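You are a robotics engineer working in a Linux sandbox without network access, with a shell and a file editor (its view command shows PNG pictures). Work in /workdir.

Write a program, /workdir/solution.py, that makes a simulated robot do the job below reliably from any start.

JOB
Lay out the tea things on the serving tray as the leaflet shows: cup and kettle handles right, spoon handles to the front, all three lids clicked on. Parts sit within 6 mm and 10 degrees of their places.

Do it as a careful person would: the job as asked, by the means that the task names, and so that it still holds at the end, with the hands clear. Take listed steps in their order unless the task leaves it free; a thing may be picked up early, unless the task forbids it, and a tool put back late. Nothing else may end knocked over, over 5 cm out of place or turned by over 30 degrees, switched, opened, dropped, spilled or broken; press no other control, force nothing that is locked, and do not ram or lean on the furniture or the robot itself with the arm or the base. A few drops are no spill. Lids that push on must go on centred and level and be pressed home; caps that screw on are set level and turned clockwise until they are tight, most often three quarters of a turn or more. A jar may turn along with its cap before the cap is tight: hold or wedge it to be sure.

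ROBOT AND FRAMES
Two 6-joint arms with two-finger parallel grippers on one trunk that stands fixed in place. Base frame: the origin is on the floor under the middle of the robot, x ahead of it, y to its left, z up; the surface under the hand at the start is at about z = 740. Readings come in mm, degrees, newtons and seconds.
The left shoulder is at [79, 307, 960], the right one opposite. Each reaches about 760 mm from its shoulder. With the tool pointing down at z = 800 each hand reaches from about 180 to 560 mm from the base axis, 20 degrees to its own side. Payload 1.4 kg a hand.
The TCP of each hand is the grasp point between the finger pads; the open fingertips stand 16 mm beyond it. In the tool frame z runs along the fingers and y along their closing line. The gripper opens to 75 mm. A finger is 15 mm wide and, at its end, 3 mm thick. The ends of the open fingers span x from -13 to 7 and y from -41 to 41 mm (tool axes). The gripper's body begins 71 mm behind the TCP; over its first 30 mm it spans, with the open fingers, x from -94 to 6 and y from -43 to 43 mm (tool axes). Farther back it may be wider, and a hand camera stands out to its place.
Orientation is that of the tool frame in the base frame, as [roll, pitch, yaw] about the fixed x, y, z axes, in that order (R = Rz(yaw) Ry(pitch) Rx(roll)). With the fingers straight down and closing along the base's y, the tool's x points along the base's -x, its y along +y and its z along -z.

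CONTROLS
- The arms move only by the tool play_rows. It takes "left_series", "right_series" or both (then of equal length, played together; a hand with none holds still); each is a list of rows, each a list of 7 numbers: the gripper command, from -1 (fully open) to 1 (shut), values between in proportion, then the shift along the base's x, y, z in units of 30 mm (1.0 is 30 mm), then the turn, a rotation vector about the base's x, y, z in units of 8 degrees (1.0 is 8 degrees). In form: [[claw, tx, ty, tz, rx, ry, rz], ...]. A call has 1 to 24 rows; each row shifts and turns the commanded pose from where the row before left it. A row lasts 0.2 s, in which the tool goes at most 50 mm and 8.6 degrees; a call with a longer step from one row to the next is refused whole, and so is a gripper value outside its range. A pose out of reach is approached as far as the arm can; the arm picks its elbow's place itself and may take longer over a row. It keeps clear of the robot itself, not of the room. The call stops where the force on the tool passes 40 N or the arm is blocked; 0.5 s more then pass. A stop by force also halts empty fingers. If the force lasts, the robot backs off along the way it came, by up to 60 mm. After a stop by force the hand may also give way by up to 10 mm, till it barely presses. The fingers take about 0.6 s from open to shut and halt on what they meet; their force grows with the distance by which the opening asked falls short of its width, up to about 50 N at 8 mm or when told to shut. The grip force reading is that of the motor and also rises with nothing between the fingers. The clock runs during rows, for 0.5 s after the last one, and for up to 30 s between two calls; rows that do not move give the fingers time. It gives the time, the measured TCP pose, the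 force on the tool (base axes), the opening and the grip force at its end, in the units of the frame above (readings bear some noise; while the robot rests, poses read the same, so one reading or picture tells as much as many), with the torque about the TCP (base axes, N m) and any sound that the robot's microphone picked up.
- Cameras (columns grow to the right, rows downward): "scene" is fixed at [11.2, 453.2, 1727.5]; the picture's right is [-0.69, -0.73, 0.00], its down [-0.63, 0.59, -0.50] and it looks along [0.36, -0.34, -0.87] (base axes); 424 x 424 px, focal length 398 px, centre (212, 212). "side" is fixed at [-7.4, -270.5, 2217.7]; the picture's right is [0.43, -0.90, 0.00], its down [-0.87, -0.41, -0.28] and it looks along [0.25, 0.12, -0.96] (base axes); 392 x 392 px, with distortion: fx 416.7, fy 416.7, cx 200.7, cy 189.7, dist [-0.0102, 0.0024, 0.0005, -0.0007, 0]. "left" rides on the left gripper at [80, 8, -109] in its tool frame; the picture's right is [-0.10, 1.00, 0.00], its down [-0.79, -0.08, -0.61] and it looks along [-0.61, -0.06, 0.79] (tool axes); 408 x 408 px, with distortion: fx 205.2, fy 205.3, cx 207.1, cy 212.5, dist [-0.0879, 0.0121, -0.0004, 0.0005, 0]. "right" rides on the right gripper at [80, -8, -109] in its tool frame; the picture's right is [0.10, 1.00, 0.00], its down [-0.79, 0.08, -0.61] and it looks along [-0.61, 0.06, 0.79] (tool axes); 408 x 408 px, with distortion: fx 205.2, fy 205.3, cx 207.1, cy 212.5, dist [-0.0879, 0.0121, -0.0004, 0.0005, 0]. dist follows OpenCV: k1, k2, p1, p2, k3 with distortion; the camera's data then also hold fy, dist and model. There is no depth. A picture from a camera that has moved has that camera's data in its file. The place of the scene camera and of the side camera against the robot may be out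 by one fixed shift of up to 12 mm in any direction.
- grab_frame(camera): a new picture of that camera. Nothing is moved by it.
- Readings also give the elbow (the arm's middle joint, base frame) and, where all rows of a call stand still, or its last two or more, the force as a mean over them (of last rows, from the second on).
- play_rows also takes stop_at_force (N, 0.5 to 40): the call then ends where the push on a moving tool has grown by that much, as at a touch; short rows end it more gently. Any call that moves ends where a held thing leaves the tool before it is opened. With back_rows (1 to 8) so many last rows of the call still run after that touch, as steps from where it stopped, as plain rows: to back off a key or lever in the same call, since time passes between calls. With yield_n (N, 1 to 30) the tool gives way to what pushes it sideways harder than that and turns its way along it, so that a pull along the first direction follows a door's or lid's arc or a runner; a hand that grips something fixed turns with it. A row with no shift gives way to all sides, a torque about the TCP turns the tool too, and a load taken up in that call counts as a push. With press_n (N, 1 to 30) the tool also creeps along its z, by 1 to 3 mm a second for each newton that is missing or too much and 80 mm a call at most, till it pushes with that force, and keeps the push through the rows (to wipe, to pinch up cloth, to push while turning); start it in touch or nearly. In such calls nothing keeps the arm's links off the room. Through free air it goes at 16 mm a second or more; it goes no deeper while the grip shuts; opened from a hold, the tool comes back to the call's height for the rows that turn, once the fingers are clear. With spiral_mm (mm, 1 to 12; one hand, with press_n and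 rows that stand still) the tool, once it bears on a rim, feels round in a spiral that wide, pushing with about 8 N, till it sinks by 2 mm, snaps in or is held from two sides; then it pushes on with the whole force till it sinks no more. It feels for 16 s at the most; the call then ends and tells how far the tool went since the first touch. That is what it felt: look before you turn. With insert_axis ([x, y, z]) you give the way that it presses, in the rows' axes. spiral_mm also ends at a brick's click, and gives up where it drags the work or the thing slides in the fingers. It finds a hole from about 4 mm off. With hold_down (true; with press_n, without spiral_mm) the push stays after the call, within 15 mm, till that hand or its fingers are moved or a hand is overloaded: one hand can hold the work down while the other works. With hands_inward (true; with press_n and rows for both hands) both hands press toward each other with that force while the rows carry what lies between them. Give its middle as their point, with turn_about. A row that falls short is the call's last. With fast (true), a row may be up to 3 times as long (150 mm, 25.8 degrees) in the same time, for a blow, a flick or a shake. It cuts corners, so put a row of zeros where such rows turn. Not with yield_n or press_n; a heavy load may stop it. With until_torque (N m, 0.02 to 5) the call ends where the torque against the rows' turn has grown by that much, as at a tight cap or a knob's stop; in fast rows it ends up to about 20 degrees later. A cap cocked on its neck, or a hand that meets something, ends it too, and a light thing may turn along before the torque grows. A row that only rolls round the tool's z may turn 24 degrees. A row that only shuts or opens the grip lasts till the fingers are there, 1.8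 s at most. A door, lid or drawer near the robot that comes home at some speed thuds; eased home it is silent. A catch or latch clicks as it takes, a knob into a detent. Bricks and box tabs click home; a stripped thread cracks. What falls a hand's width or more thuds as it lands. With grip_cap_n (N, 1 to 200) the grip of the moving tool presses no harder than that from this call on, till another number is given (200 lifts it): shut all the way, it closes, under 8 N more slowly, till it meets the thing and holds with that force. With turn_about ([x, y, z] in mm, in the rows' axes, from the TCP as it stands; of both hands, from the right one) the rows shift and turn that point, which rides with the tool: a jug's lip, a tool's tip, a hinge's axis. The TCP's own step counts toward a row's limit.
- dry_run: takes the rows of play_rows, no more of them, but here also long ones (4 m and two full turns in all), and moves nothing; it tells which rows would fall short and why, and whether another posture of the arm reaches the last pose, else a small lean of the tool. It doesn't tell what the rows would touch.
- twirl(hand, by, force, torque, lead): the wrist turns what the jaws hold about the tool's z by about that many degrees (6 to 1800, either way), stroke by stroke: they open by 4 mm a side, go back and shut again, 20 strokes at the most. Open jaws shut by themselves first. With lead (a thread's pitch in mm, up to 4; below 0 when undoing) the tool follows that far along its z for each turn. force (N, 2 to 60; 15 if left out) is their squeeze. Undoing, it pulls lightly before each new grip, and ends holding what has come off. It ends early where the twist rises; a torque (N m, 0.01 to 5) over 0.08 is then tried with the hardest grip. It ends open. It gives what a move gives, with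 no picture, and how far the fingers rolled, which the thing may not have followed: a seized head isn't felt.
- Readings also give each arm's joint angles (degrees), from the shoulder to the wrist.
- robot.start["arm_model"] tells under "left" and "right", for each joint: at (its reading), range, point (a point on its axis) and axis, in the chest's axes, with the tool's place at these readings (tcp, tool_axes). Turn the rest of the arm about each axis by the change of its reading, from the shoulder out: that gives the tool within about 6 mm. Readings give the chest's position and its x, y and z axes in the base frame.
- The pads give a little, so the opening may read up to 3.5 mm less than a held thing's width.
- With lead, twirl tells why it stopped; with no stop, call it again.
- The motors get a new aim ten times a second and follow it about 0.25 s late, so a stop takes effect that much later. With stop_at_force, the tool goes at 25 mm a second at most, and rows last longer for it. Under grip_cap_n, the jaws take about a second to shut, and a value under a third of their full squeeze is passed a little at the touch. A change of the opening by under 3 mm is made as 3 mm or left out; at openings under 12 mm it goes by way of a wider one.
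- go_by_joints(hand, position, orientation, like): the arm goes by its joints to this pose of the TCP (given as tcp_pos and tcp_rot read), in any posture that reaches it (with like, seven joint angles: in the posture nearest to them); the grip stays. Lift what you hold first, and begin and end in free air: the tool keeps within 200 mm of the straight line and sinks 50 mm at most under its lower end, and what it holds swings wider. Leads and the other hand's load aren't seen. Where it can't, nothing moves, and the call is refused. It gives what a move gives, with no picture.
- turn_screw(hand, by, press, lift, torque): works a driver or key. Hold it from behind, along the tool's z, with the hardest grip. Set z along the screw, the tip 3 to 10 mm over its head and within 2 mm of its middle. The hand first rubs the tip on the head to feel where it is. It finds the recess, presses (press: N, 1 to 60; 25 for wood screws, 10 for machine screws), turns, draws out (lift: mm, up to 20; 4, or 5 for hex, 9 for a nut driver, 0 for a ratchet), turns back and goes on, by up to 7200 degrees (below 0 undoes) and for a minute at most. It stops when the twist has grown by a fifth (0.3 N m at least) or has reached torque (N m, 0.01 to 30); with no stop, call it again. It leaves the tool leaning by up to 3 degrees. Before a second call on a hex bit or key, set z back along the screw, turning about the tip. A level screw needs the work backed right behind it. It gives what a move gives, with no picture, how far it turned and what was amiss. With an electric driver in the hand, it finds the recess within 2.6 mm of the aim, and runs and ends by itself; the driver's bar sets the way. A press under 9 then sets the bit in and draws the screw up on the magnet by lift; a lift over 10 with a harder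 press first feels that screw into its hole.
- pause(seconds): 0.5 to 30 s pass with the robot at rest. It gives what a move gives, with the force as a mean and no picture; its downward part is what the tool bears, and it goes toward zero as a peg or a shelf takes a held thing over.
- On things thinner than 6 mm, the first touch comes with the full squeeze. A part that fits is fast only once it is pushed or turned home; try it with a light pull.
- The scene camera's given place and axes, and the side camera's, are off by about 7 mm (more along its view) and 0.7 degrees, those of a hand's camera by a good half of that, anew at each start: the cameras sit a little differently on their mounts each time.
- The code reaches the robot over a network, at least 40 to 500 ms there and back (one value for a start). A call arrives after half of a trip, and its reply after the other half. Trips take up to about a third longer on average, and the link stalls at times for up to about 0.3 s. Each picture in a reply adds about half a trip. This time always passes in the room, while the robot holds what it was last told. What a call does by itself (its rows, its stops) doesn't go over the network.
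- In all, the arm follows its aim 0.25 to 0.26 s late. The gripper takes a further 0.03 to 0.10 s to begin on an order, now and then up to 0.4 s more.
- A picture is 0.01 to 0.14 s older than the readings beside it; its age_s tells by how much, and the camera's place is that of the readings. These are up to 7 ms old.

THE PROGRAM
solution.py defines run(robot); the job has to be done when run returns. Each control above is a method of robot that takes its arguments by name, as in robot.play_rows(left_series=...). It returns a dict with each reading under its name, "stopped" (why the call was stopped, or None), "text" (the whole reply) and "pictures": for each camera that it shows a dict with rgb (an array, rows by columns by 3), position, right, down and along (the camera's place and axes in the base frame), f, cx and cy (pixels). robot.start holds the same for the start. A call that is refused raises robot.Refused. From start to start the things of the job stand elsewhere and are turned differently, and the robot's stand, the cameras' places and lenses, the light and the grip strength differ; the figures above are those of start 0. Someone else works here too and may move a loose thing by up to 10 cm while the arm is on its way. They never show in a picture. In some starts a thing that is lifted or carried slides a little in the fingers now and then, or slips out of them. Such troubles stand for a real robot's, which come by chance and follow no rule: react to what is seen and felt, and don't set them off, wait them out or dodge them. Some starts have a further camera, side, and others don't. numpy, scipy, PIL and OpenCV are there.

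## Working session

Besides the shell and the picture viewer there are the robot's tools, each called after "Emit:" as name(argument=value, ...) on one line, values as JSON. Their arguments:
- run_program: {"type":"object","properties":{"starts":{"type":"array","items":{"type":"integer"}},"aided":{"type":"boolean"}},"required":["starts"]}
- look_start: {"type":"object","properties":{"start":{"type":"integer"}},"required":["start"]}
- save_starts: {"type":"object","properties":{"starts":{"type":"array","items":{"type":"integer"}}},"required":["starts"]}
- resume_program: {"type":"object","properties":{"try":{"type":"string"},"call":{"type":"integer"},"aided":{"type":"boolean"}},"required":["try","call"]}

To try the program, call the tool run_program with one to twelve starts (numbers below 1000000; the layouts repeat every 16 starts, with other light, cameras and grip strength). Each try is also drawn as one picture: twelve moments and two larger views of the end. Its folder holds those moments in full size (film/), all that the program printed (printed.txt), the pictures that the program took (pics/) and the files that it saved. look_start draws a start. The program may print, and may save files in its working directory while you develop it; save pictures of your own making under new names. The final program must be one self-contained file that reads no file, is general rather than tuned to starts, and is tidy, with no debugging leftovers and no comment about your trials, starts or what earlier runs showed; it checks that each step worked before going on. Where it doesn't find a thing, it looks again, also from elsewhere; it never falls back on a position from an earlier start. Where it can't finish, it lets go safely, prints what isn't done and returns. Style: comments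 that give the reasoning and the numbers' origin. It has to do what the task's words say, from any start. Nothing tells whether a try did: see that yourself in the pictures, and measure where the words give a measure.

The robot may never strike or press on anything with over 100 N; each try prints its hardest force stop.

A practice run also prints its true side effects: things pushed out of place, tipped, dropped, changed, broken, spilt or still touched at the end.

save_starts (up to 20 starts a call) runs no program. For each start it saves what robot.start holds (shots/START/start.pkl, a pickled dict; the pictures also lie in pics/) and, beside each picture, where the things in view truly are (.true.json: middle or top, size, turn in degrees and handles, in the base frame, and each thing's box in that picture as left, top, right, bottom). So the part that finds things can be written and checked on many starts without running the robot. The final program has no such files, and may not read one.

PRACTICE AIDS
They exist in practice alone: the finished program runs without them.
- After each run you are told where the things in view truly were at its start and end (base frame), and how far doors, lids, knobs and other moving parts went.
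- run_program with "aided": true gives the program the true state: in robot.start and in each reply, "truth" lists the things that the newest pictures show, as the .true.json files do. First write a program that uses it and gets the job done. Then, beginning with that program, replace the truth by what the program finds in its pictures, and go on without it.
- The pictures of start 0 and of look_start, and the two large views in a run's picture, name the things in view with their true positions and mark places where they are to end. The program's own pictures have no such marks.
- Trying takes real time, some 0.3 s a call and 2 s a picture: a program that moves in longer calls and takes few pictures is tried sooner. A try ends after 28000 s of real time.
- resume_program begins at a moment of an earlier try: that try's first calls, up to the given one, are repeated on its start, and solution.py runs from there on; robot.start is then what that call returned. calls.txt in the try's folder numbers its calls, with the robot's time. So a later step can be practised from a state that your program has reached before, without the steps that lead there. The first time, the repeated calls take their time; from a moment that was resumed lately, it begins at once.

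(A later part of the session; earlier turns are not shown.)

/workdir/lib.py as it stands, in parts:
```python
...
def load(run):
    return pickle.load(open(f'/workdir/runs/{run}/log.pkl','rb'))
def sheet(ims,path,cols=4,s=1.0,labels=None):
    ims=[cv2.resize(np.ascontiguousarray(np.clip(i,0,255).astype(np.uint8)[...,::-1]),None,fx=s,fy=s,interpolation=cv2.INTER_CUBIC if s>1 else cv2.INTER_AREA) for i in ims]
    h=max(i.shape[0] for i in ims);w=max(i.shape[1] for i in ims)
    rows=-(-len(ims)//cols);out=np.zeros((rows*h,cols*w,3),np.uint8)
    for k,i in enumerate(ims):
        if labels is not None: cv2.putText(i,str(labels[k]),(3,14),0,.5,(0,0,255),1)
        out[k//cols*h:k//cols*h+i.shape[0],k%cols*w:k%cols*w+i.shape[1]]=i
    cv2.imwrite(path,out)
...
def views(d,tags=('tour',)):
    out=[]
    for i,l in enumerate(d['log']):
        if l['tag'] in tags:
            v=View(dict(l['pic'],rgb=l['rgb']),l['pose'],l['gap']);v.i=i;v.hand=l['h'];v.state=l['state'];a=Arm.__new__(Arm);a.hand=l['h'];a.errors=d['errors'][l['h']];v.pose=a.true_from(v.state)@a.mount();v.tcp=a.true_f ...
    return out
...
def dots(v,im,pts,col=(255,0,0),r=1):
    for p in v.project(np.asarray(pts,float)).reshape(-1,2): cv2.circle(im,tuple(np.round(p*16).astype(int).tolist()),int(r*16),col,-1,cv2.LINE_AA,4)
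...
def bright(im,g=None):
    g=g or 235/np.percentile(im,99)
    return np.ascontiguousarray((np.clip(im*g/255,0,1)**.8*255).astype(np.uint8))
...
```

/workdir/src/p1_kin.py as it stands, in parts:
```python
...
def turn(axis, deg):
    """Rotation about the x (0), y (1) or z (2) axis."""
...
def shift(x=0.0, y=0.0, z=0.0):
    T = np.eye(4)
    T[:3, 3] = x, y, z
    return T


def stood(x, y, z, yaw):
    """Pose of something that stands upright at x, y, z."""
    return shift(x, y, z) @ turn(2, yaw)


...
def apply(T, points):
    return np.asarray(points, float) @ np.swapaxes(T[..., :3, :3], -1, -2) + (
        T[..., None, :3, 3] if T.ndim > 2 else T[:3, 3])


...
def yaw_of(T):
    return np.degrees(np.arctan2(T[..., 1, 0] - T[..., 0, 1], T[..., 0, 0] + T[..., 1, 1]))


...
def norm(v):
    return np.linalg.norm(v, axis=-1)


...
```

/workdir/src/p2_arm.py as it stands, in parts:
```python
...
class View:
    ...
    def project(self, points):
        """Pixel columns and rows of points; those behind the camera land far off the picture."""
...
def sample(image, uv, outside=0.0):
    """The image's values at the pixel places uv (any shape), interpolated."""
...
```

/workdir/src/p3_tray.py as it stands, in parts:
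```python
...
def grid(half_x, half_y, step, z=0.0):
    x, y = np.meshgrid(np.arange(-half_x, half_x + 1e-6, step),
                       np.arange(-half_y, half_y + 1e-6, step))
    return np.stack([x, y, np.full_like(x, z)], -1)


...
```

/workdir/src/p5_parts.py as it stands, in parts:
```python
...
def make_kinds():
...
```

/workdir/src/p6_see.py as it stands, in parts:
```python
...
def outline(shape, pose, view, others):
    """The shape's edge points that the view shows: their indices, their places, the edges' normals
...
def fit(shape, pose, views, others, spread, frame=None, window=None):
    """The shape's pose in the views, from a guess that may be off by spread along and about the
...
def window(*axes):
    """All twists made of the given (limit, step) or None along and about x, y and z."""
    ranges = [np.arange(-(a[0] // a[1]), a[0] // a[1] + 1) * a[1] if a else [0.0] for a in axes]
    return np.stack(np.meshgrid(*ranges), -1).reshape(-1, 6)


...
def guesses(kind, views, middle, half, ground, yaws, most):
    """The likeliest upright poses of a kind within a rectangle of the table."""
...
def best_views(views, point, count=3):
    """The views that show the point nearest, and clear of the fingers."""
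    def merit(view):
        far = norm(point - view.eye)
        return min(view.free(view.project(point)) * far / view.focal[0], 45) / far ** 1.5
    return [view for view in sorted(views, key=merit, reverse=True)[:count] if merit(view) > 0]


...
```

View /workdir/v/a.png

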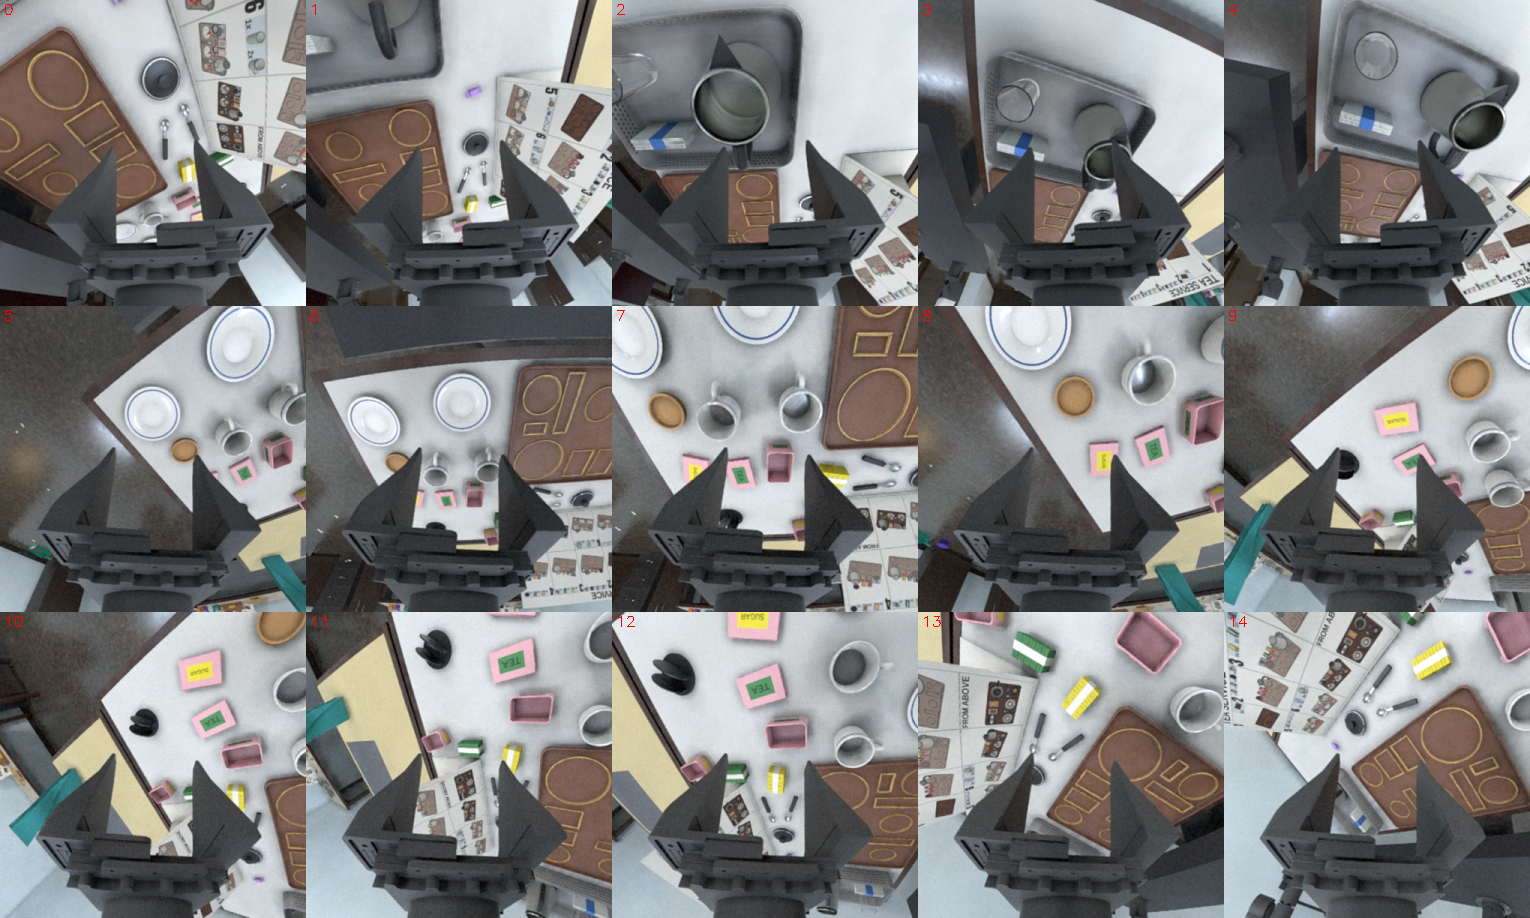

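Emit:
run_program(starts=[9,10,11,12,13,14,15], aided=true)

```text
start 9: the program ran to its end; ended at 158 s after 83 calls; force stops 0; side effects: none; picture: runs/012_start9/film.png
truly, at the start (base frame, mm): serving tray middle [375.0, 79.0, 749.0], turned -90.0 degrees; small guest kettle middle [451.0, 543.0, 810.0], turned -74.0 degrees; small fluted glass middle [272.0, 549.0, 790.0], turned -74.0 degrees; banded napkin pack middle [318.0, 448.0, 777.0], turned 16.0 degrees; rimmed cork coaster middle [418.0, -520.0, 746.0], turned 164.0 degrees; round napkin stand middle [665.0, -464.0, 768.0], turned -177.0 degrees; blue-rimmed saucer middle [270.0, -245.0, 748.0], turned -80.0 degrees; blue-banded cup middle [404.0, -216.0, 771.0], turned -150.0 degrees; black-handled spoon middle [590.0, -7.0, 745.0], turned 2.0 degrees; blue-rimmed saucer middle [273.0, -389.0, 748.0], turned -95.0 degrees; blue-banded cup middle [403.0, -364.0, 771.0], turned 6.0 degrees; black-handled spoon middle [641.0, 18.0, 745.0], turned -2.0 degrees; pink tea tub middle [516.0, -185.0, 760.0], turned -92.0 degrees; tea bag pack middle [659.0, -140.0, 757.0], turned 109.0 degrees; pink sugar tub middle [531.0, -275.0, 760.0], turned 10.0 degrees; sugar sachet pack middle [633.0, -306.0, 757.0], turned -72.0 degrees
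truly, at the end (base frame, mm): serving tray middle [375.0, 79.0, 749.0], turned -90.0 degrees; small guest kettle middle [451.0, 543.0, 810.0], turned -74.0 degrees; small fluted glass middle [272.0, 549.0, 790.0], turned -74.0 degrees; banded napkin pack middle [318.0, 448.0, 777.0], turned 16.0 degrees; rimmed cork coaster middle [418.0, -520.0, 746.0], turned 164.0 degrees; round napkin stand middle [665.0, -464.0, 768.0], turned -177.0 degrees; blue-rimmed saucer middle [270.0, -245.0, 748.0], turned -80.0 degrees; blue-banded cup middle [404.0, -216.0, 771.0], turned -150.0 degrees; black-handled spoon middle [590.0, -7.0, 745.0], turned 2.0 degrees; blue-rimmed saucer middle [273.0, -389.0, 748.0], turned -95.0 degrees; blue-banded cup middle [403.0, -364.0, 771.0], turned 6.0 degrees; black-handled spoon middle [641.0, 18.0, 745.0], turned -2.0 degrees; pink tea tub middle [516.0, -185.0, 760.0], turned -92.0 degrees; tea bag pack middle [659.0, -140.0, 757.0], turned 109.0 degrees; pink sugar tub middle [531.0, -275.0, 760.0], turned 10.0 degrees; sugar sachet pack middle [633.0, -306.0, 757.0], turned -72.0 degrees
cal 111.1 13.098516592
15 14.202496054000001

start 10: the program ran to its end; ended at 168 s after 86 calls; force stops 0; side effects: none; picture: runs/012_start10/film.png
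truly, at the start (base frame, mm): serving tray middle [311.0, -6.0, 749.0], turned -85.0 degrees; small guest kettle middle [509.0, 419.0, 810.0], turned -92.0 degrees; small fluted glass middle [341.0, 482.0, 790.0], turned -92.0 degrees; banded napkin pack middle [352.0, 372.0, 777.0], turned -2.0 degrees; rimmed cork coaster middle [370.0, -595.0, 746.0], turned -124.0 degrees; round napkin stand middle [704.0, -554.0, 768.0], turned -10.0 degrees; blue-rimmed saucer middle [221.0, -330.0, 748.0], turned -84.0 degrees; blue-banded cup middle [354.0, -316.0, 771.0], turned -150.0 degrees; black-handled spoon middle [523.0, -128.0, 745.0], turned -11.0 degrees; blue-rimmed saucer middle [220.0, -531.0, 748.0], turned -108.0 degrees; blue-banded cup middle [359.0, -454.0, 771.0], turned 162.0 degrees; black-handled spoon middle [592.0, -53.0, 745.0], turned 8.0 degrees; pink tea tub middle [553.0, -237.0, 760.0], turned 98.0 degrees; tea bag pack middle [525.0, -359.0, 757.0], turned 84.0 degrees; pink sugar tub middle [738.0, -266.0, 760.0], turned -105.0 degrees; sugar sachet pack middle [708.0, -426.0, 757.0], turned 18.0 degrees
truly, at the end (base frame, mm): serving tray middle [311.0, -6.0, 749.0], turned -85.0 degrees; small guest kettle middle [509.0, 419.0, 810.0], turned -92.0 degrees; small fluted glass middle [341.0, 482.0, 790.0], turned -92.0 degrees; banded napkin pack middle [352.0, 372.0, 777.0], turned -2.0 degrees; rimmed cork coaster middle [370.0, -595.0, 746.0], turned -124.0 degrees; round napkin stand middle [704.0, -554.0, 768.0], turned -10.0 degrees; blue-rimmed saucer middle [221.0, -330.0, 748.0], turned -84.0 degrees; blue-banded cup middle [354.0, -316.0, 771.0], turned -150.0 degrees; black-handled spoon middle [523.0, -128.0, 745.0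], turned -11.0 degrees; blue-rimmed saucer middle [220.0, -531.0, 748.0], turned -108.0 degrees; blue-banded cup middle [359.0, -454.0, 771.0], turned 162.0 degrees; black-handled spoon middle [592.0, -53.0, 745.0], turned 8.0 degrees; pink tea tub middle [553.0, -237.0, 760.0], turned 98.0 degrees; tea bag pack middle [525.0, -359.0, 757.0], turned 84.0 degrees; pink sugar tub middle [738.0, -266.0, 760.0], turned -105.0 degrees; sugar sachet pack middle [708.0, -426.0, 757.0], turned 18.0 degrees
cal 122.9 13.792395709000001
15 14.819143186000002

start 11: the program ran to its end; ended at 163 s after 86 calls; force stops 0; side effects: none; picture: runs/012_start11/film.png
truly, at the start (base frame, mm): serving tray middle [337.0, 42.0, 749.0], turned -91.0 degrees; small guest kettle middle [439.0, 421.0, 810.0], turned -97.0 degrees; small fluted glass middle [277.0, 498.0, 790.0], turned -97.0 degrees; banded napkin pack middle [279.0, 387.0, 777.0], turned -7.0 degrees; rimmed cork coaster middle [360.0, -490.0, 746.0], turned -163.0 degrees; round napkin stand middle [653.0, -511.0, 768.0], turned 54.0 degrees; blue-rimmed saucer middle [221.0, -262.0, 748.0], turned -99.0 degrees; blue-banded cup middle [353.0, -235.0, 771.0], turned -9.0 degrees; black-handled spoon middle [529.0, 19.0, 745.0], turned 0.0 degrees; blue-rimmed saucer middle [204.0, -420.0, 748.0], turned -97.0 degrees; blue-banded cup middle [361.0, -361.0, 771.0], turned 160.0 degrees; black-handled spoon middle [567.0, -110.0, 745.0], turned 0.0 degrees; pink tea tub middle [701.0, -368.0, 760.0], turned 176.0 degrees; tea bag pack middle [444.0, -235.0, 757.0], turned 175.0 degrees; pink sugar tub middle [539.0, -321.0, 760.0], turned 34.0 degrees; sugar sachet pack middle [685.0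, -258.0, 757.0], turned 123.0 degrees
truly, at the end (base frame, mm): serving tray middle [337.0, 42.0, 749.0], turned -91.0 degrees; small guest kettle middle [439.0, 421.0, 810.0], turned -97.0 degrees; small fluted glass middle [277.0, 498.0, 790.0], turned -97.0 degrees; banded napkin pack middle [279.0, 387.0, 777.0], turned -7.0 degrees; rimmed cork coaster middle [360.0, -490.0, 746.0], turned -163.0 degrees; round napkin stand middle [653.0, -511.0, 768.0], turned 54.0 degrees; blue-rimmed saucer middle [221.0, -262.0, 748.0], turned -99.0 degrees; blue-banded cup middle [353.0, -235.0, 771.0], turned -9.0 degrees; black-handled spoon middle [529.0, 19.0, 745.0], turned 0.0 degrees; blue-rimmed saucer middle [204.0, -420.0, 748.0], turned -97.0 degrees; blue-banded cup middle [361.0, -361.0, 771.0], turned 160.0 degrees; black-handled spoon middle [567.0, -110.0, 745.0], turned 0.0 degrees; pink tea tub middle [701.0, -368.0, 760.0], turned 176.0 degrees; tea bag pack middle [444.0, -235.0, 757.0], turned 175.0 degrees; pink sugar tub middle [539.0, -321.0, 760.0], turned 34.0 degrees; sugar sachet pack middle [685.0, -258.0, 757.0], turned 123.0 degrees
cal 119.7 13.943218958
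15 15.047283969999999

start 12: the program ran to its end; ended at 176 s after 85 calls; force stops 0; side effects: none; picture: runs/012_start12/film.png
truly, at the start (base frame, mm): serving tray middle [368.0, 134.0, 749.0], turned -84.0 degrees; small guest kettle middle [506.0, 540.0, 810.0], turned -91.0 degrees; small fluted glass middle [337.0, 599.0, 790.0], turned -91.0 degrees; banded napkin pack middle [350.0, 489.0, 777.0], turned -1.0 degrees; rimmed cork coaster middle [413.0, -428.0, 746.0], turned -101.0 degrees; round napkin stand middle [715.0, -449.0, 768.0], turned -112.0 degrees; blue-rimmed saucer middle [252.0, -233.0, 748.0], turned -95.0 degrees; blue-banded cup middle [414.0, -212.0, 771.0], turned -157.0 degrees; black-handled spoon middle [586.0, 108.0, 745.0], turned -7.0 degrees; blue-rimmed saucer middle [271.0, -477.0, 748.0], turned 98.0 degrees; blue-banded cup middle [419.0, -321.0, 771.0], turned 32.0 degrees; black-handled spoon middle [584.0, -41.0, 745.0], turned -12.0 degrees; pink tea tub middle [553.0, -204.0, 760.0], turned -76.0 degrees; tea bag pack middle [784.0, -217.0, 757.0], turned -45.0 degrees; pink sugar tub middle [572.0, -296.0, 760.0], turned -86.0 degrees; sugar sachet pack middle [673.0, -224.0, 757.0], turned 62.0 degrees
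truly, at the end (base frame, mm): serving tray middle [368.0, 134.0, 749.0], turned -84.0 degrees; small guest kettle middle [506.0, 540.0, 810.0], turned -91.0 degrees; small fluted glass middle [337.0, 599.0, 790.0], turned -91.0 degrees; banded napkin pack middle [350.0, 489.0, 777.0], turned -1.0 degrees; rimmed cork coaster middle [413.0, -428.0, 746.0], turned -101.0 degrees; round napkin stand middle [715.0, -449.0, 768.0], turned -112.0 degrees; blue-rimmed saucer middle [252.0, -233.0, 748.0], turned -95.0 degrees; blue-banded cup middle [414.0, -212.0, 771.0], turned -157.0 degrees; black-handled spoon middle [586.0, 108.0, 745.0], turned -7.0 degrees; blue-rimmed saucer middle [271.0, -477.0, 748.0], turned 98.0 degrees; blue-banded cup middle [419.0, -321.0, 771.0], turned 32.0 degrees; black-handled spoon middle [584.0, -41.0, 745.0], turned -12.0 degrees; pink tea tub middle [553.0, -204.0, 760.0], turned -76.0 degrees; tea bag pack middle [784.0, -217.0, 757.0], turned -45.0 degrees; pink sugar tub middle [572.0, -296.0, 760.0], turned -86.0 degrees; sugar sachet pack middle [673.0, -224.0, 757.0], turned 62.0 degrees
cal 124.2 13.477956602999999
15 14.438365760000002

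start 13: the program ran to its end; ended at 187 s after 86 calls; force stops 0; side effects: none; picture: runs/012_start13/film.png
truly, at the start (base frame, mm): serving tray middle [336.0, 51.0, 749.0], turned -89.0 degrees; small guest kettle middle [473.0, 480.0, 810.0], turned -87.0 degrees; small fluted glass middle [300.0, 526.0, 790.0], turned -87.0 degrees; banded napkin pack middle [321.0, 417.0, 777.0], turned 3.0 degrees; rimmed cork coaster middle [340.0, -496.0, 746.0], turned 150.0 degrees; round napkin stand middle [674.0, -518.0, 768.0], turned -165.0 degrees; blue-rimmed saucer middle [216.0, -258.0, 748.0], turned -84.0 degrees; blue-banded cup middle [367.0, -246.0, 771.0], turned -149.0 degrees; black-handled spoon middle [529.0, -34.0, 745.0], turned 1.0 degrees; blue-rimmed saucer middle [205.0, -470.0, 748.0], turned -89.0 degrees; blue-banded cup middle [355.0, -354.0, 771.0], turned 176.0 degrees; black-handled spoon middle [592.0, -23.0, 745.0], turned -1.0 degrees; pink tea tub middle [642.0, -337.0, 760.0], turned -111.0 degrees; tea bag pack middle [557.0, -246.0, 757.0], turned 83.0 degrees; pink sugar tub middle [480.0, -320.0, 760.0], turned -78.0 degrees; sugar sachet pack middle [547.0, -165.0, 757.0], turned 82.0 degrees
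truly, at the end (base frame, mm): serving tray middle [336.0, 51.0, 749.0], turned -89.0 degrees; small guest kettle middle [473.0, 480.0, 810.0], turned -87.0 degrees; small fluted glass middle [300.0, 526.0, 790.0], turned -87.0 degrees; banded napkin pack middle [321.0, 417.0, 777.0], turned 3.0 degrees; rimmed cork coaster middle [340.0, -496.0, 746.0], turned 150.0 degrees; round napkin stand middle [674.0, -518.0, 768.0], turned -165.0 degrees; blue-rimmed saucer middle [216.0, -258.0, 748.0], turned -84.0 degrees; blue-banded cup middle [367.0, -246.0, 771.0], turned -149.0 degrees; black-handled spoon middle [529.0, -34.0, 745.0], turned 1.0 degrees; blue-rimmed saucer middle [205.0, -470.0, 748.0], turned -89.0 degrees; blue-banded cup middle [355.0, -354.0, 771.0], turned 176.0 degrees; black-handled spoon middle [592.0, -23.0, 745.0], turned -1.0 degrees; pink tea tub middle [642.0, -337.0, 760.0], turned -111.0 degrees; tea bag pack middle [557.0, -246.0, 757.0], turned 83.0 degrees; pink sugar tub middle [480.0, -320.0, 760.0], turned -78.0 degrees; sugar sachet pack middle [547.0, -165.0, 757.0], turned 82.0 degrees
cal 134.3 13.658230687
15 14.608551449

start 14: the program ran to its end; ended at 170 s after 84 calls; force stops 0; side effects: none; picture: runs/012_start14/film.png
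truly, at the start (base frame, mm): serving tray middle [307.0, 32.0, 749.0], turned -88.0 degrees; small guest kettle middle [507.0, 495.0, 810.0], turned -66.0 degrees; small fluted glass middle [329.0, 477.0, 790.0], turned -66.0 degrees; banded napkin pack middle [388.0, 383.0, 777.0], turned 24.0 degrees; rimmed cork coaster middle [337.0, -512.0, 746.0], turned 180.0 degrees; round napkin stand middle [616.0, -438.0, 768.0], turned 153.0 degrees; blue-rimmed saucer middle [202.0, -310.0, 748.0], turned -89.0 degrees; blue-banded cup middle [361.0, -272.0, 771.0], turned -149.0 degrees; black-handled spoon middle [508.0, 4.0, 745.0], turned 8.0 degrees; blue-rimmed saucer middle [214.0, -465.0, 748.0], turned -93.0 degrees; blue-banded cup middle [352.0, -399.0, 771.0], turned -176.0 degrees; black-handled spoon middle [561.0, 11.0, 745.0], turned -2.0 degrees; pink tea tub middle [492.0, -242.0, 760.0], turned -88.0 degrees; tea bag pack middle [618.0, -227.0, 757.0], turned 92.0 degrees; pink sugar tub middle [479.0, -321.0, 760.0], turned -97.0 degrees; sugar sachet pack middle [606.0, -317.0, 757.0], turned -110.0 degrees
truly, at the end (base frame, mm): serving tray middle [307.0, 32.0, 749.0], turned -88.0 degrees; small guest kettle middle [507.0, 495.0, 810.0], turned -66.0 degrees; small fluted glass middle [329.0, 477.0, 790.0], turned -66.0 degrees; banded napkin pack middle [388.0, 383.0, 777.0], turned 24.0 degrees; rimmed cork coaster middle [337.0, -512.0, 746.0], turned 180.0 degrees; round napkin stand middle [616.0, -438.0, 768.0], turned 153.0 degrees; blue-rimmed saucer middle [202.0, -310.0, 748.0], turned -89.0 degrees; blue-banded cup middle [361.0, -272.0, 771.0], turned -149.0 degrees; black-handled spoon middle [508.0, 4.0, 745.0], turned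 8.0 degrees; blue-rimmed saucer middle [214.0, -465.0, 748.0], turned -93.0 degrees; blue-banded cup middle [352.0, -399.0, 771.0], turned -176.0 degrees; black-handled spoon middle [561.0, 11.0, 745.0], turned -2.0 degrees; pink tea tub middle [492.0, -242.0, 760.0], turned -88.0 degrees; tea bag pack middle [618.0, -227.0, 757.0], turned 92.0 degrees; pink sugar tub middle [479.0, -321.0, 760.0], turned -97.0 degrees; sugar sachet pack middle [606.0, -317.0, 757.0], turned -110.0 degrees
cal 122.0 13.705836482999999
15 14.679650128000002

start 15: the program ran to its end; ended at 171 s after 86 calls; force stops 0; side effects: none; picture: runs/012_start15/film.png
truly, at the start (base frame, mm): serving tray middle [321.0, 43.0, 749.0], turned -87.0 degrees; small guest kettle middle [468.0, 454.0, 810.0], turned -92.0 degrees; small fluted glass middle [300.0, 516.0, 790.0], turned -92.0 degrees; banded napkin pack middle [312.0, 405.0, 777.0], turned -2.0 degrees; rimmed cork coaster middle [362.0, -462.0, 746.0], turned -99.0 degrees; round napkin stand middle [719.0, -437.0, 768.0], turned -140.0 degrees; blue-rimmed saucer middle [215.0, -289.0, 748.0], turned -93.0 degrees; blue-banded cup middle [377.0, -256.0, 771.0], turned -163.0 degrees; black-handled spoon middle [524.0, -22.0, 745.0], turned -1.0 degrees; blue-rimmed saucer middle [249.0, -505.0, 748.0], turned -178.0 degrees; blue-banded cup middle [353.0, -360.0, 771.0], turned 155.0 degrees; black-handled spoon middle [594.0, -37.0, 745.0], turned -6.0 degrees; pink tea tub middle [574.0, -251.0, 760.0], turned -84.0 degrees; tea bag pack middle [685.0, -162.0, 757.0], turned 160.0 degrees; pink sugar tub middle [520.0, -337.0, 760.0], turned -74.0 degrees; sugar sachet pack middle [554.0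, -163.0, 757.0], turned -172.0 degrees
truly, at the end (base frame, mm): serving tray middle [321.0, 43.0, 749.0], turned -87.0 degrees; small guest kettle middle [468.0, 454.0, 810.0], turned -92.0 degrees; small fluted glass middle [300.0, 516.0, 790.0], turned -92.0 degrees; banded napkin pack middle [312.0, 405.0, 777.0], turned -2.0 degrees; rimmed cork coaster middle [362.0, -462.0, 746.0], turned -99.0 degrees; round napkin stand middle [719.0, -437.0, 768.0], turned -140.0 degrees; blue-rimmed saucer middle [215.0, -289.0, 748.0], turned -93.0 degrees; blue-banded cup middle [377.0, -256.0, 771.0], turned -163.0 degrees; black-handled spoon middle [524.0, -22.0, 745.0], turned -1.0 degrees; blue-rimmed saucer middle [249.0, -505.0, 748.0], turned -178.0 degrees; blue-banded cup middle [353.0, -360.0, 771.0], turned 155.0 degrees; black-handled spoon middle [594.0, -37.0, 745.0], turned -6.0 degrees; pink tea tub middle [574.0, -251.0, 760.0], turned -84.0 degrees; tea bag pack middle [685.0, -162.0, 757.0], turned 160.0 degrees; pink sugar tub middle [520.0, -337.0, 760.0], turned -74.0 degrees; sugar sachet pack middle [554.0, -163.0, 757.0], turned -172.0 degrees
cal 123.3 13.802016167000001
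15 14.726513316999998
```

```bash
cd /workdir && cat >> lib.py <<'E'

import json,time
def survey_data(n):
    r=glob.glob(f'/workdir/runs/01[012]_start{n}')[0].split('/')[-1];d=load(r);return d,views(d,('survey',))
NAMES={'kettle':'kettle','glass':'glass','napkin pack':'napkin pack','coaster':'coaster','stand':'napkin stand','saucer':'saucer','cup':'cup','spoon':'spoon','tea tub':'tea tub','sugar tub':'sugar tub','tea pack':'bag pack','sugar pack':'sachet','tray':'tray'}
def true_poses(T):
    out={}
    for k,s in NAMES.items():
        for t in T:
            if s in t['name']:
                P=stood(t['centre'][0],t['centre'][1],t['foot_top_z'][0],t['yaw'])
                if k=='kettle': P=P@shift(-22.5)
                if k=='cup': P=P@shift(-13.3)
                out.setdefault(k,[]).append(P)
    return out
E
cat > t31.py <<'E'
from lib import *
K=make_kinds()
for n in map(int,sys.argv[1:]):
    d,V=survey_data(n);TP=true_poses(d['truth']);x,y=d['tray'][:2,3]
    print('layout',n,np.round(d['tray'][:2,3]-TP['tray'][0][:2,3],1))
    for name,k in K.items():
        if name in('tray','leaflet'): continue
        t=time.time()
        left=name in('basket','kettle','glass','napkin pack')
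        mid,half=((420,480),(230,200)) if left else ((500,-150),(350,480))
        yaws=np.arange(0,k.period,10) if k.period and name not in('cup','kettle','stand') else [0]
        G=guesses(k,V,mid,half,744 if left and name!='basket' else 740,yaws,6)
        s=''
        for sc,P in G:
            e=min([norm(P[:2,3]-Q[:2,3]) for Q in TP.get(name,[])]+[999])
            s+=f' {sc:.2f}'+(f'*({e:.0f},{yaw_of(P):.0f})' if e<20 else '')
        print(f'{name:12s}{time.time()-t:.1f}s',s,[round(float(yaw_of(Q))) for Q in TP.get(name,[])], np.round(G[0][1][:2,3]) if G else '')
E
OMP_NUM_THREADS=1 python3 t31.py 7 0
```

```text
layout 7 [ 4.1 -1.4]
basket      0.4s  0.56 0.27 0.26 0.25 0.20 0.19 [] [395. 425.]
stand       0.5s  0.93 0.84*(5,0) 0.80 0.61 0.57 0.54 [134] [613. 106.]
kettle      0.2s  0.71*(3,0) 0.13 0.12 0.11 0.11 0.11 [-93] [469. 444.]
napkin pack 0.2s  0.70*(2,0) 0.31 0.29 0.29 0.28 0.28 [-3] [309. 379.]
kettle lid  0.5s  0.63 0.51 0.47 0.33 0.20 0.20 [] [287. 180.]
coaster     0.4s  0.86*(2,0) 0.43 0.40 0.39 0.37 0.36 [-89] [ 409. -479.]
sweet       0.5s  0.64 0.42 0.41 0.40 0.40 0.39 [] [614. 249.]
saucer      0.5s  0.79*(3,0) 0.70*(2,0) 0.14 0.13 0.13 0.13 [-79, 88] [ 290. -493.]
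spoon       0.8s  0.68*(3,-20) 0.65 0.63 0.62*(7,-170) 0.62 0.61 [-22, 4] [562. -35.]
glass       0.2s  0.61*(2,0) 0.23 0.20 0.19 0.18 0.18 [-93] [300. 487.]
cup         0.4s  0.49*(4,0) 0.37*(1,0) 0.18 0.16 0.16 0.15 [179, 174] [ 417. -246.]
tea tub     0.5s  0.62*(4,80) 0.39 0.30 0.30 0.30 0.28 [-95] [ 536. -279.]
tea pack    0.5s  0.67*(4,90) 0.41*(18,90) 0.40 0.36 0.35 0.35 [-91] [ 696. -186.]
tea lid     0.7s  0.82 0.66 0.37 0.36 0.30 0.30 [] [ 570. -370.]
sugar tub   0.6s  0.62 0.39*(2,100) 0.30 0.30 0.30 0.28 [-76] [ 536. -279.]
sugar pack  0.5s  0.83*(3,170) 0.51*(20,170) 0.47*(19,160) 0.37 0.34 0.31 [-13] [ 584. -159.]
sugar lid   0.5s  0.84 0.64 0.36 0.35 0.30 0.30 [] [ 555. -475.]
layout 0 [3.3 1.2]
basket      0.4s  0.46 0.27 0.21 0.20 0.19 0.16 [] [355. 445.]
stand       0.4s  0.90 0.82*(12,0) 0.63 0.54 0.52 0.50 [-65] [543. 216.]
kettle      0.2s  0.48*(5,0) 0.13 0.13 0.13 0.12 0.11 [-85] [429. 454.]
napkin pack 0.2s  0.69*(5,10) 0.34 0.28 0.25 0.25 0.25 [5] [282. 364.]
kettle lid  0.4s  0.61 0.39 0.34 0.28 0.21 0.19 [] [250. 195.]
coaster     0.4s  0.65*(10,0) 0.44 0.39 0.37 0.37 0.36 [-120] [ 404. -566.]
sweet       0.4s  0.68 0.43 0.41 0.41 0.39 0.38 [] [532. 122.]
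saucer      0.5s  0.69*(6,0) 0.69*(5,0) 0.16 0.16 0.16 0.14 [-87, -70] [ 242. -498.]
spoon       0.7s  0.72 0.72 0.71 0.68*(7,0) 0.68 0.67 [16, -3] [465. -35.]
glass       0.1s  0.56*(4,0) 0.24 0.19 0.19 0.19 0.19 [-85] [255. 470.]
cup         0.4s  0.48*(5,0) 0.39*(5,0) 0.21 0.16 0.13 0.13 [-170, -172] [ 387. -241.]
tea tub     0.5s  0.68 0.62*(8,90) 0.31 0.31 0.31 0.30 [-93] [ 468. -337.]
tea pack    0.5s  0.58*(10,30) 0.36 0.36 0.35*(15,30) 0.35 0.34 [26] [ 724. -339.]
tea lid     0.5s  0.81 0.56 0.37 0.36 0.28 0.28 [] [ 520. -425.]
sugar tub   0.6s  0.68*(8,80) 0.62 0.31 0.31 0.31 0.30 [-100] [ 468. -337.]
sugar pack  0.6s  0.79*(6,170) 0.43*(13,170) 0.41 0.34 0.33 0.33 [165] [ 554. -166.]
sugar lid   0.6s  0.74 0.64 0.31 0.31 0.30 0.30 [] [ 567. -535.]
```

```bash
cd /workdir && cat > t32.py <<'E'
from lib import *
K=make_kinds();k=K['leaflet'];ims=[]
for n in map(int,sys.argv[1:]):
    d,V=survey_data(n);x,y=d['tray'][:2,3];t=time.time()
    W=best_views(V,np.array([x+340,y,800]),3)
    R=[]
    for dx in (290,330):
      for dy in (-60,-30,0,30,60):
        P,s,c=fit(k.shape,stood(x+dx,y+dy,740,-90),W,[],(20,20,1,.2,.2,4),window=window((18,3),(21,3),None,None,None,(6,1.5)))
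        R.append((s,c,P))
    R.sort(key=lambda r:-r[0]);s,c,P=R[0]
    print(n,f'{time.time()-t:.1f}s',[round(r[0],2) for r in R[:5]],round(c),np.round(P[:2,3]-(x,y)),np.round(P[:2,3]),round(float(yaw_of(P)),1),round(float(yaw_of(d['tray'])),1),[v.i for v in W])
    v=W[0];im=bright(v.rgb);dots(v,im,outline(k.shape,P,v,[])[1],(255,0,0),.8);ims.append(im)
sheet(ims,'v/a.png',4,.9)
E
OMP_NUM_THREADS=1 python3 t32.py 0 1 2 3 4 5 6 7 8 9 10 11 12 13 14 15
```

```text
0 0.7s [np.float64(0.59), np.float64(0.58), np.float64(0.41), np.float64(0.39), np.float64(0.39)] 728 [308.  28.] [629.  72.] -90.5 -91.2 [0, 13, 14]
1 0.6s [np.float64(0.56), np.float64(0.56), np.float64(0.44), np.float64(0.38), np.float64(0.34)] 629 [306.  57.] [625.  94.] -92.0 -94.7 [0, 13, 14]
2 0.6s [np.float64(0.46), np.float64(0.36), np.float64(0.33), np.float64(0.29), np.float64(0.19)] 617 [300.   3.] [665.  62.] -90.9 -92.7 [0, 13, 1]
3 0.6s [np.float64(0.52), np.float64(0.52), np.float64(0.33), np.float64(0.27), np.float64(0.25)] 592 [322.  19.] [637.  64.] -91.1 -89.9 [0, 13, 1]
4 0.7s [np.float64(0.56), np.float64(0.35), np.float64(0.33), np.float64(0.23), np.float64(0.19)] 768 [285.  -5.] [624.  52.] -92.1 -90.3 [0, 13, 14]
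5 0.7s [np.float64(0.55), np.float64(0.54), np.float64(0.53), np.float64(0.38), np.float64(0.35)] 705 [304.  39.] [631.  70.] -91.8 -90.9 [0, 13, 14]
6 0.8s [np.float64(0.52), np.float64(0.39), np.float64(0.33), np.float64(0.23), np.float64(0.22)] 893 [283.  -1.] [677.  58.] -91.0 -90.1 [0, 13, 14]
7 0.7s [np.float64(0.54), np.float64(0.54), np.float64(0.53), np.float64(0.53), np.float64(0.35)] 865 [311.  39.] [674.  69.] -90.2 -90.6 [0, 13, 14]
8 0.6s [np.float64(0.55), np.float64(0.51), np.float64(0.32), np.float64(0.31), np.float64(0.21)] 702 [290.  22.] [621.   7.] -91.4 -91.0 [0, 13, 14]
9 0.8s [np.float64(0.56), np.float64(0.4), np.float64(0.37), np.float64(0.35), np.float64(0.26)] 842 [293.  63.] [658. 144.] -90.9 -90.1 [0, 13, 14]
10 0.6s [np.float64(0.55), np.float64(0.55), np.float64(0.55), np.float64(0.55), np.float64(0.34)] 691 [312.  21.] [618.  15.] -91.3 -85.4 [0, 13, 1]
11 0.8s [np.float64(0.6), np.float64(0.38), np.float64(0.38), np.float64(0.36), np.float64(0.24)] 758 [286.  25.] [618.  65.] -91.5 -90.7 [0, 13, 14]
12 0.7s [np.float64(0.61), np.float64(0.6), np.float64(0.6), np.float64(0.4), np.float64(0.35)] 755 [306. -13.] [676. 117.] -92.5 -84.8 [0, 13, 14]
13 0.6s [np.float64(0.57), np.float64(0.57), np.float64(0.37), np.float64(0.33), np.float64(0.28)] 720 [289.  14.] [631.  63.] -90.9 -88.7 [0, 13, 14]
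14 0.6s [np.float64(0.57), np.float64(0.45), np.float64(0.39), np.float64(0.37), np.float64(0.36)] 615 [316.  30.] [614.  62.] -91.5 -87.9 [0, 13, 14]
15 0.6s [np.float64(0.35), np.float64(0.34), np.float64(0.34), np.float64(0.25), np.float64(0.23)] 719 [305.  -0.] [628.  37.] -90.3 -87.0 [0, 13, 14]
```

View /workdir/v/a.png

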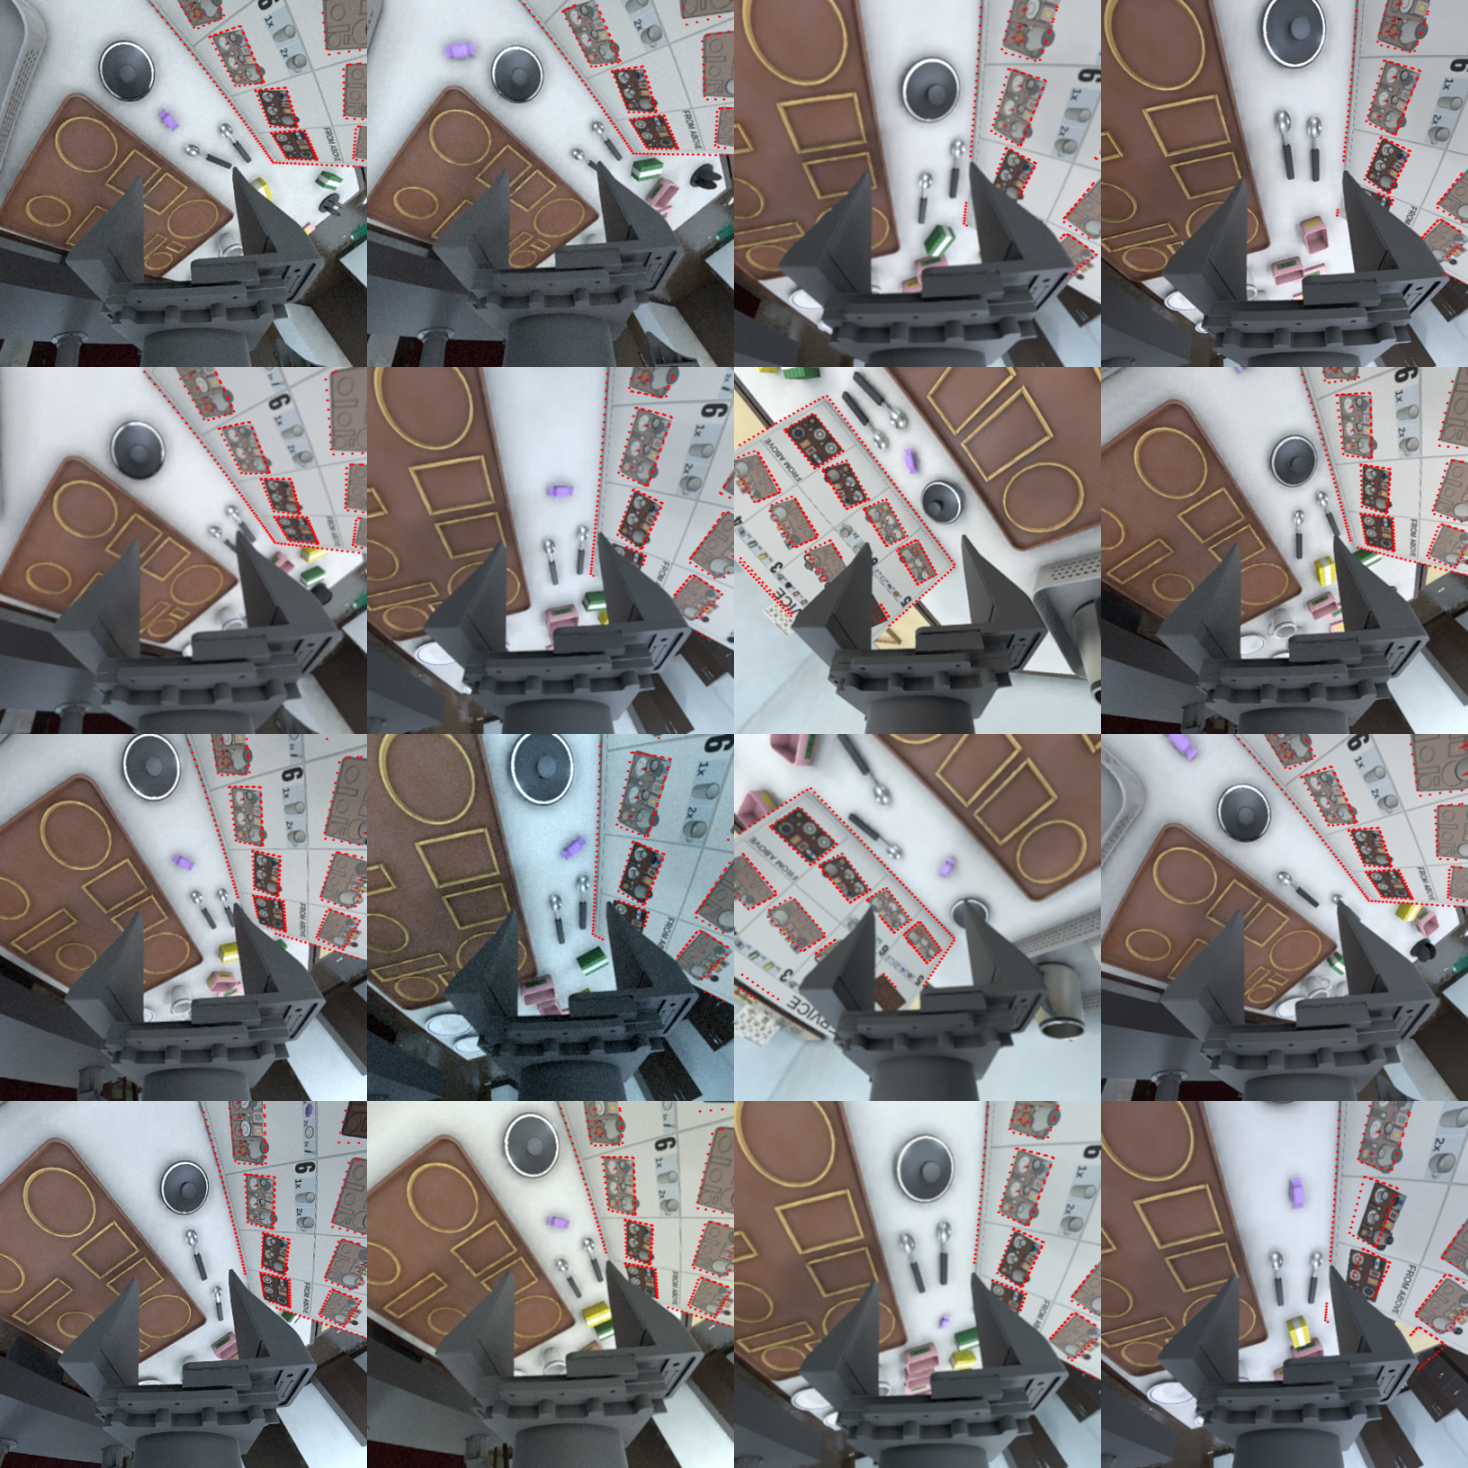

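```bash
cd /workdir && cat > t33.py <<'E'
from lib import *
K=make_kinds();k=K['leaflet'];ims=[];L={};ims2=[]
for n in range(16):
    d,V=survey_data(n);x,y=d['tray'][:2,3];t=time.time()
    W=best_views(V,np.array([x+340,y,800]),3)
    R=[fit(k.shape,stood(x+dx,y+dy,740,-91),W,[],(20,20,1,.2,.2,2),window=window((18,3),(21,3),None,None,None,(3,1.5))) for dx in (285,320) for dy in range(-90,151,30)]
    P,s,c=max(R,key=lambda r:r[1]);L[n]=P;print(n,round(s,2),np.round(P[:2,3]-(x,y)))
    S=P@turn(0,60)
    g=grid(55,42,.33)[::-1]+(148.5,71.5,0)
    w=apply(S,g.reshape(-1,3)).reshape(g.shape)
    v=best_views(V,w[w.shape[0]//2,w.shape[1]//2],1)[0]
    ims.append(bright(sample(v.rgb,v.project(w))))
sheet(ims,'v/a.png',4,1,list(range(16)))
pickle.dump(L,open('leaf.pkl','wb'))
E
OMP_NUM_THREADS=1 python3 t33.py
```

```text
0 0.59 [307.  28.]
1 0.56 [306.  57.]
2 0.46 [300.   4.]
3 0.52 [322.  19.]
4 0.57 [285.  -5.]
5 0.54 [304.  39.]
6 0.52 [283.  -1.]
7 0.54 [311.  38.]
8 0.56 [290.  22.]
9 0.56 [293.  63.]
10 0.55 [312.  21.]
11 0.59 [286.  25.]
12 0.61 [306. -14.]
13 0.57 [289.  14.]
14 0.57 [316.  30.]
15 0.5 [303.  97.]
```

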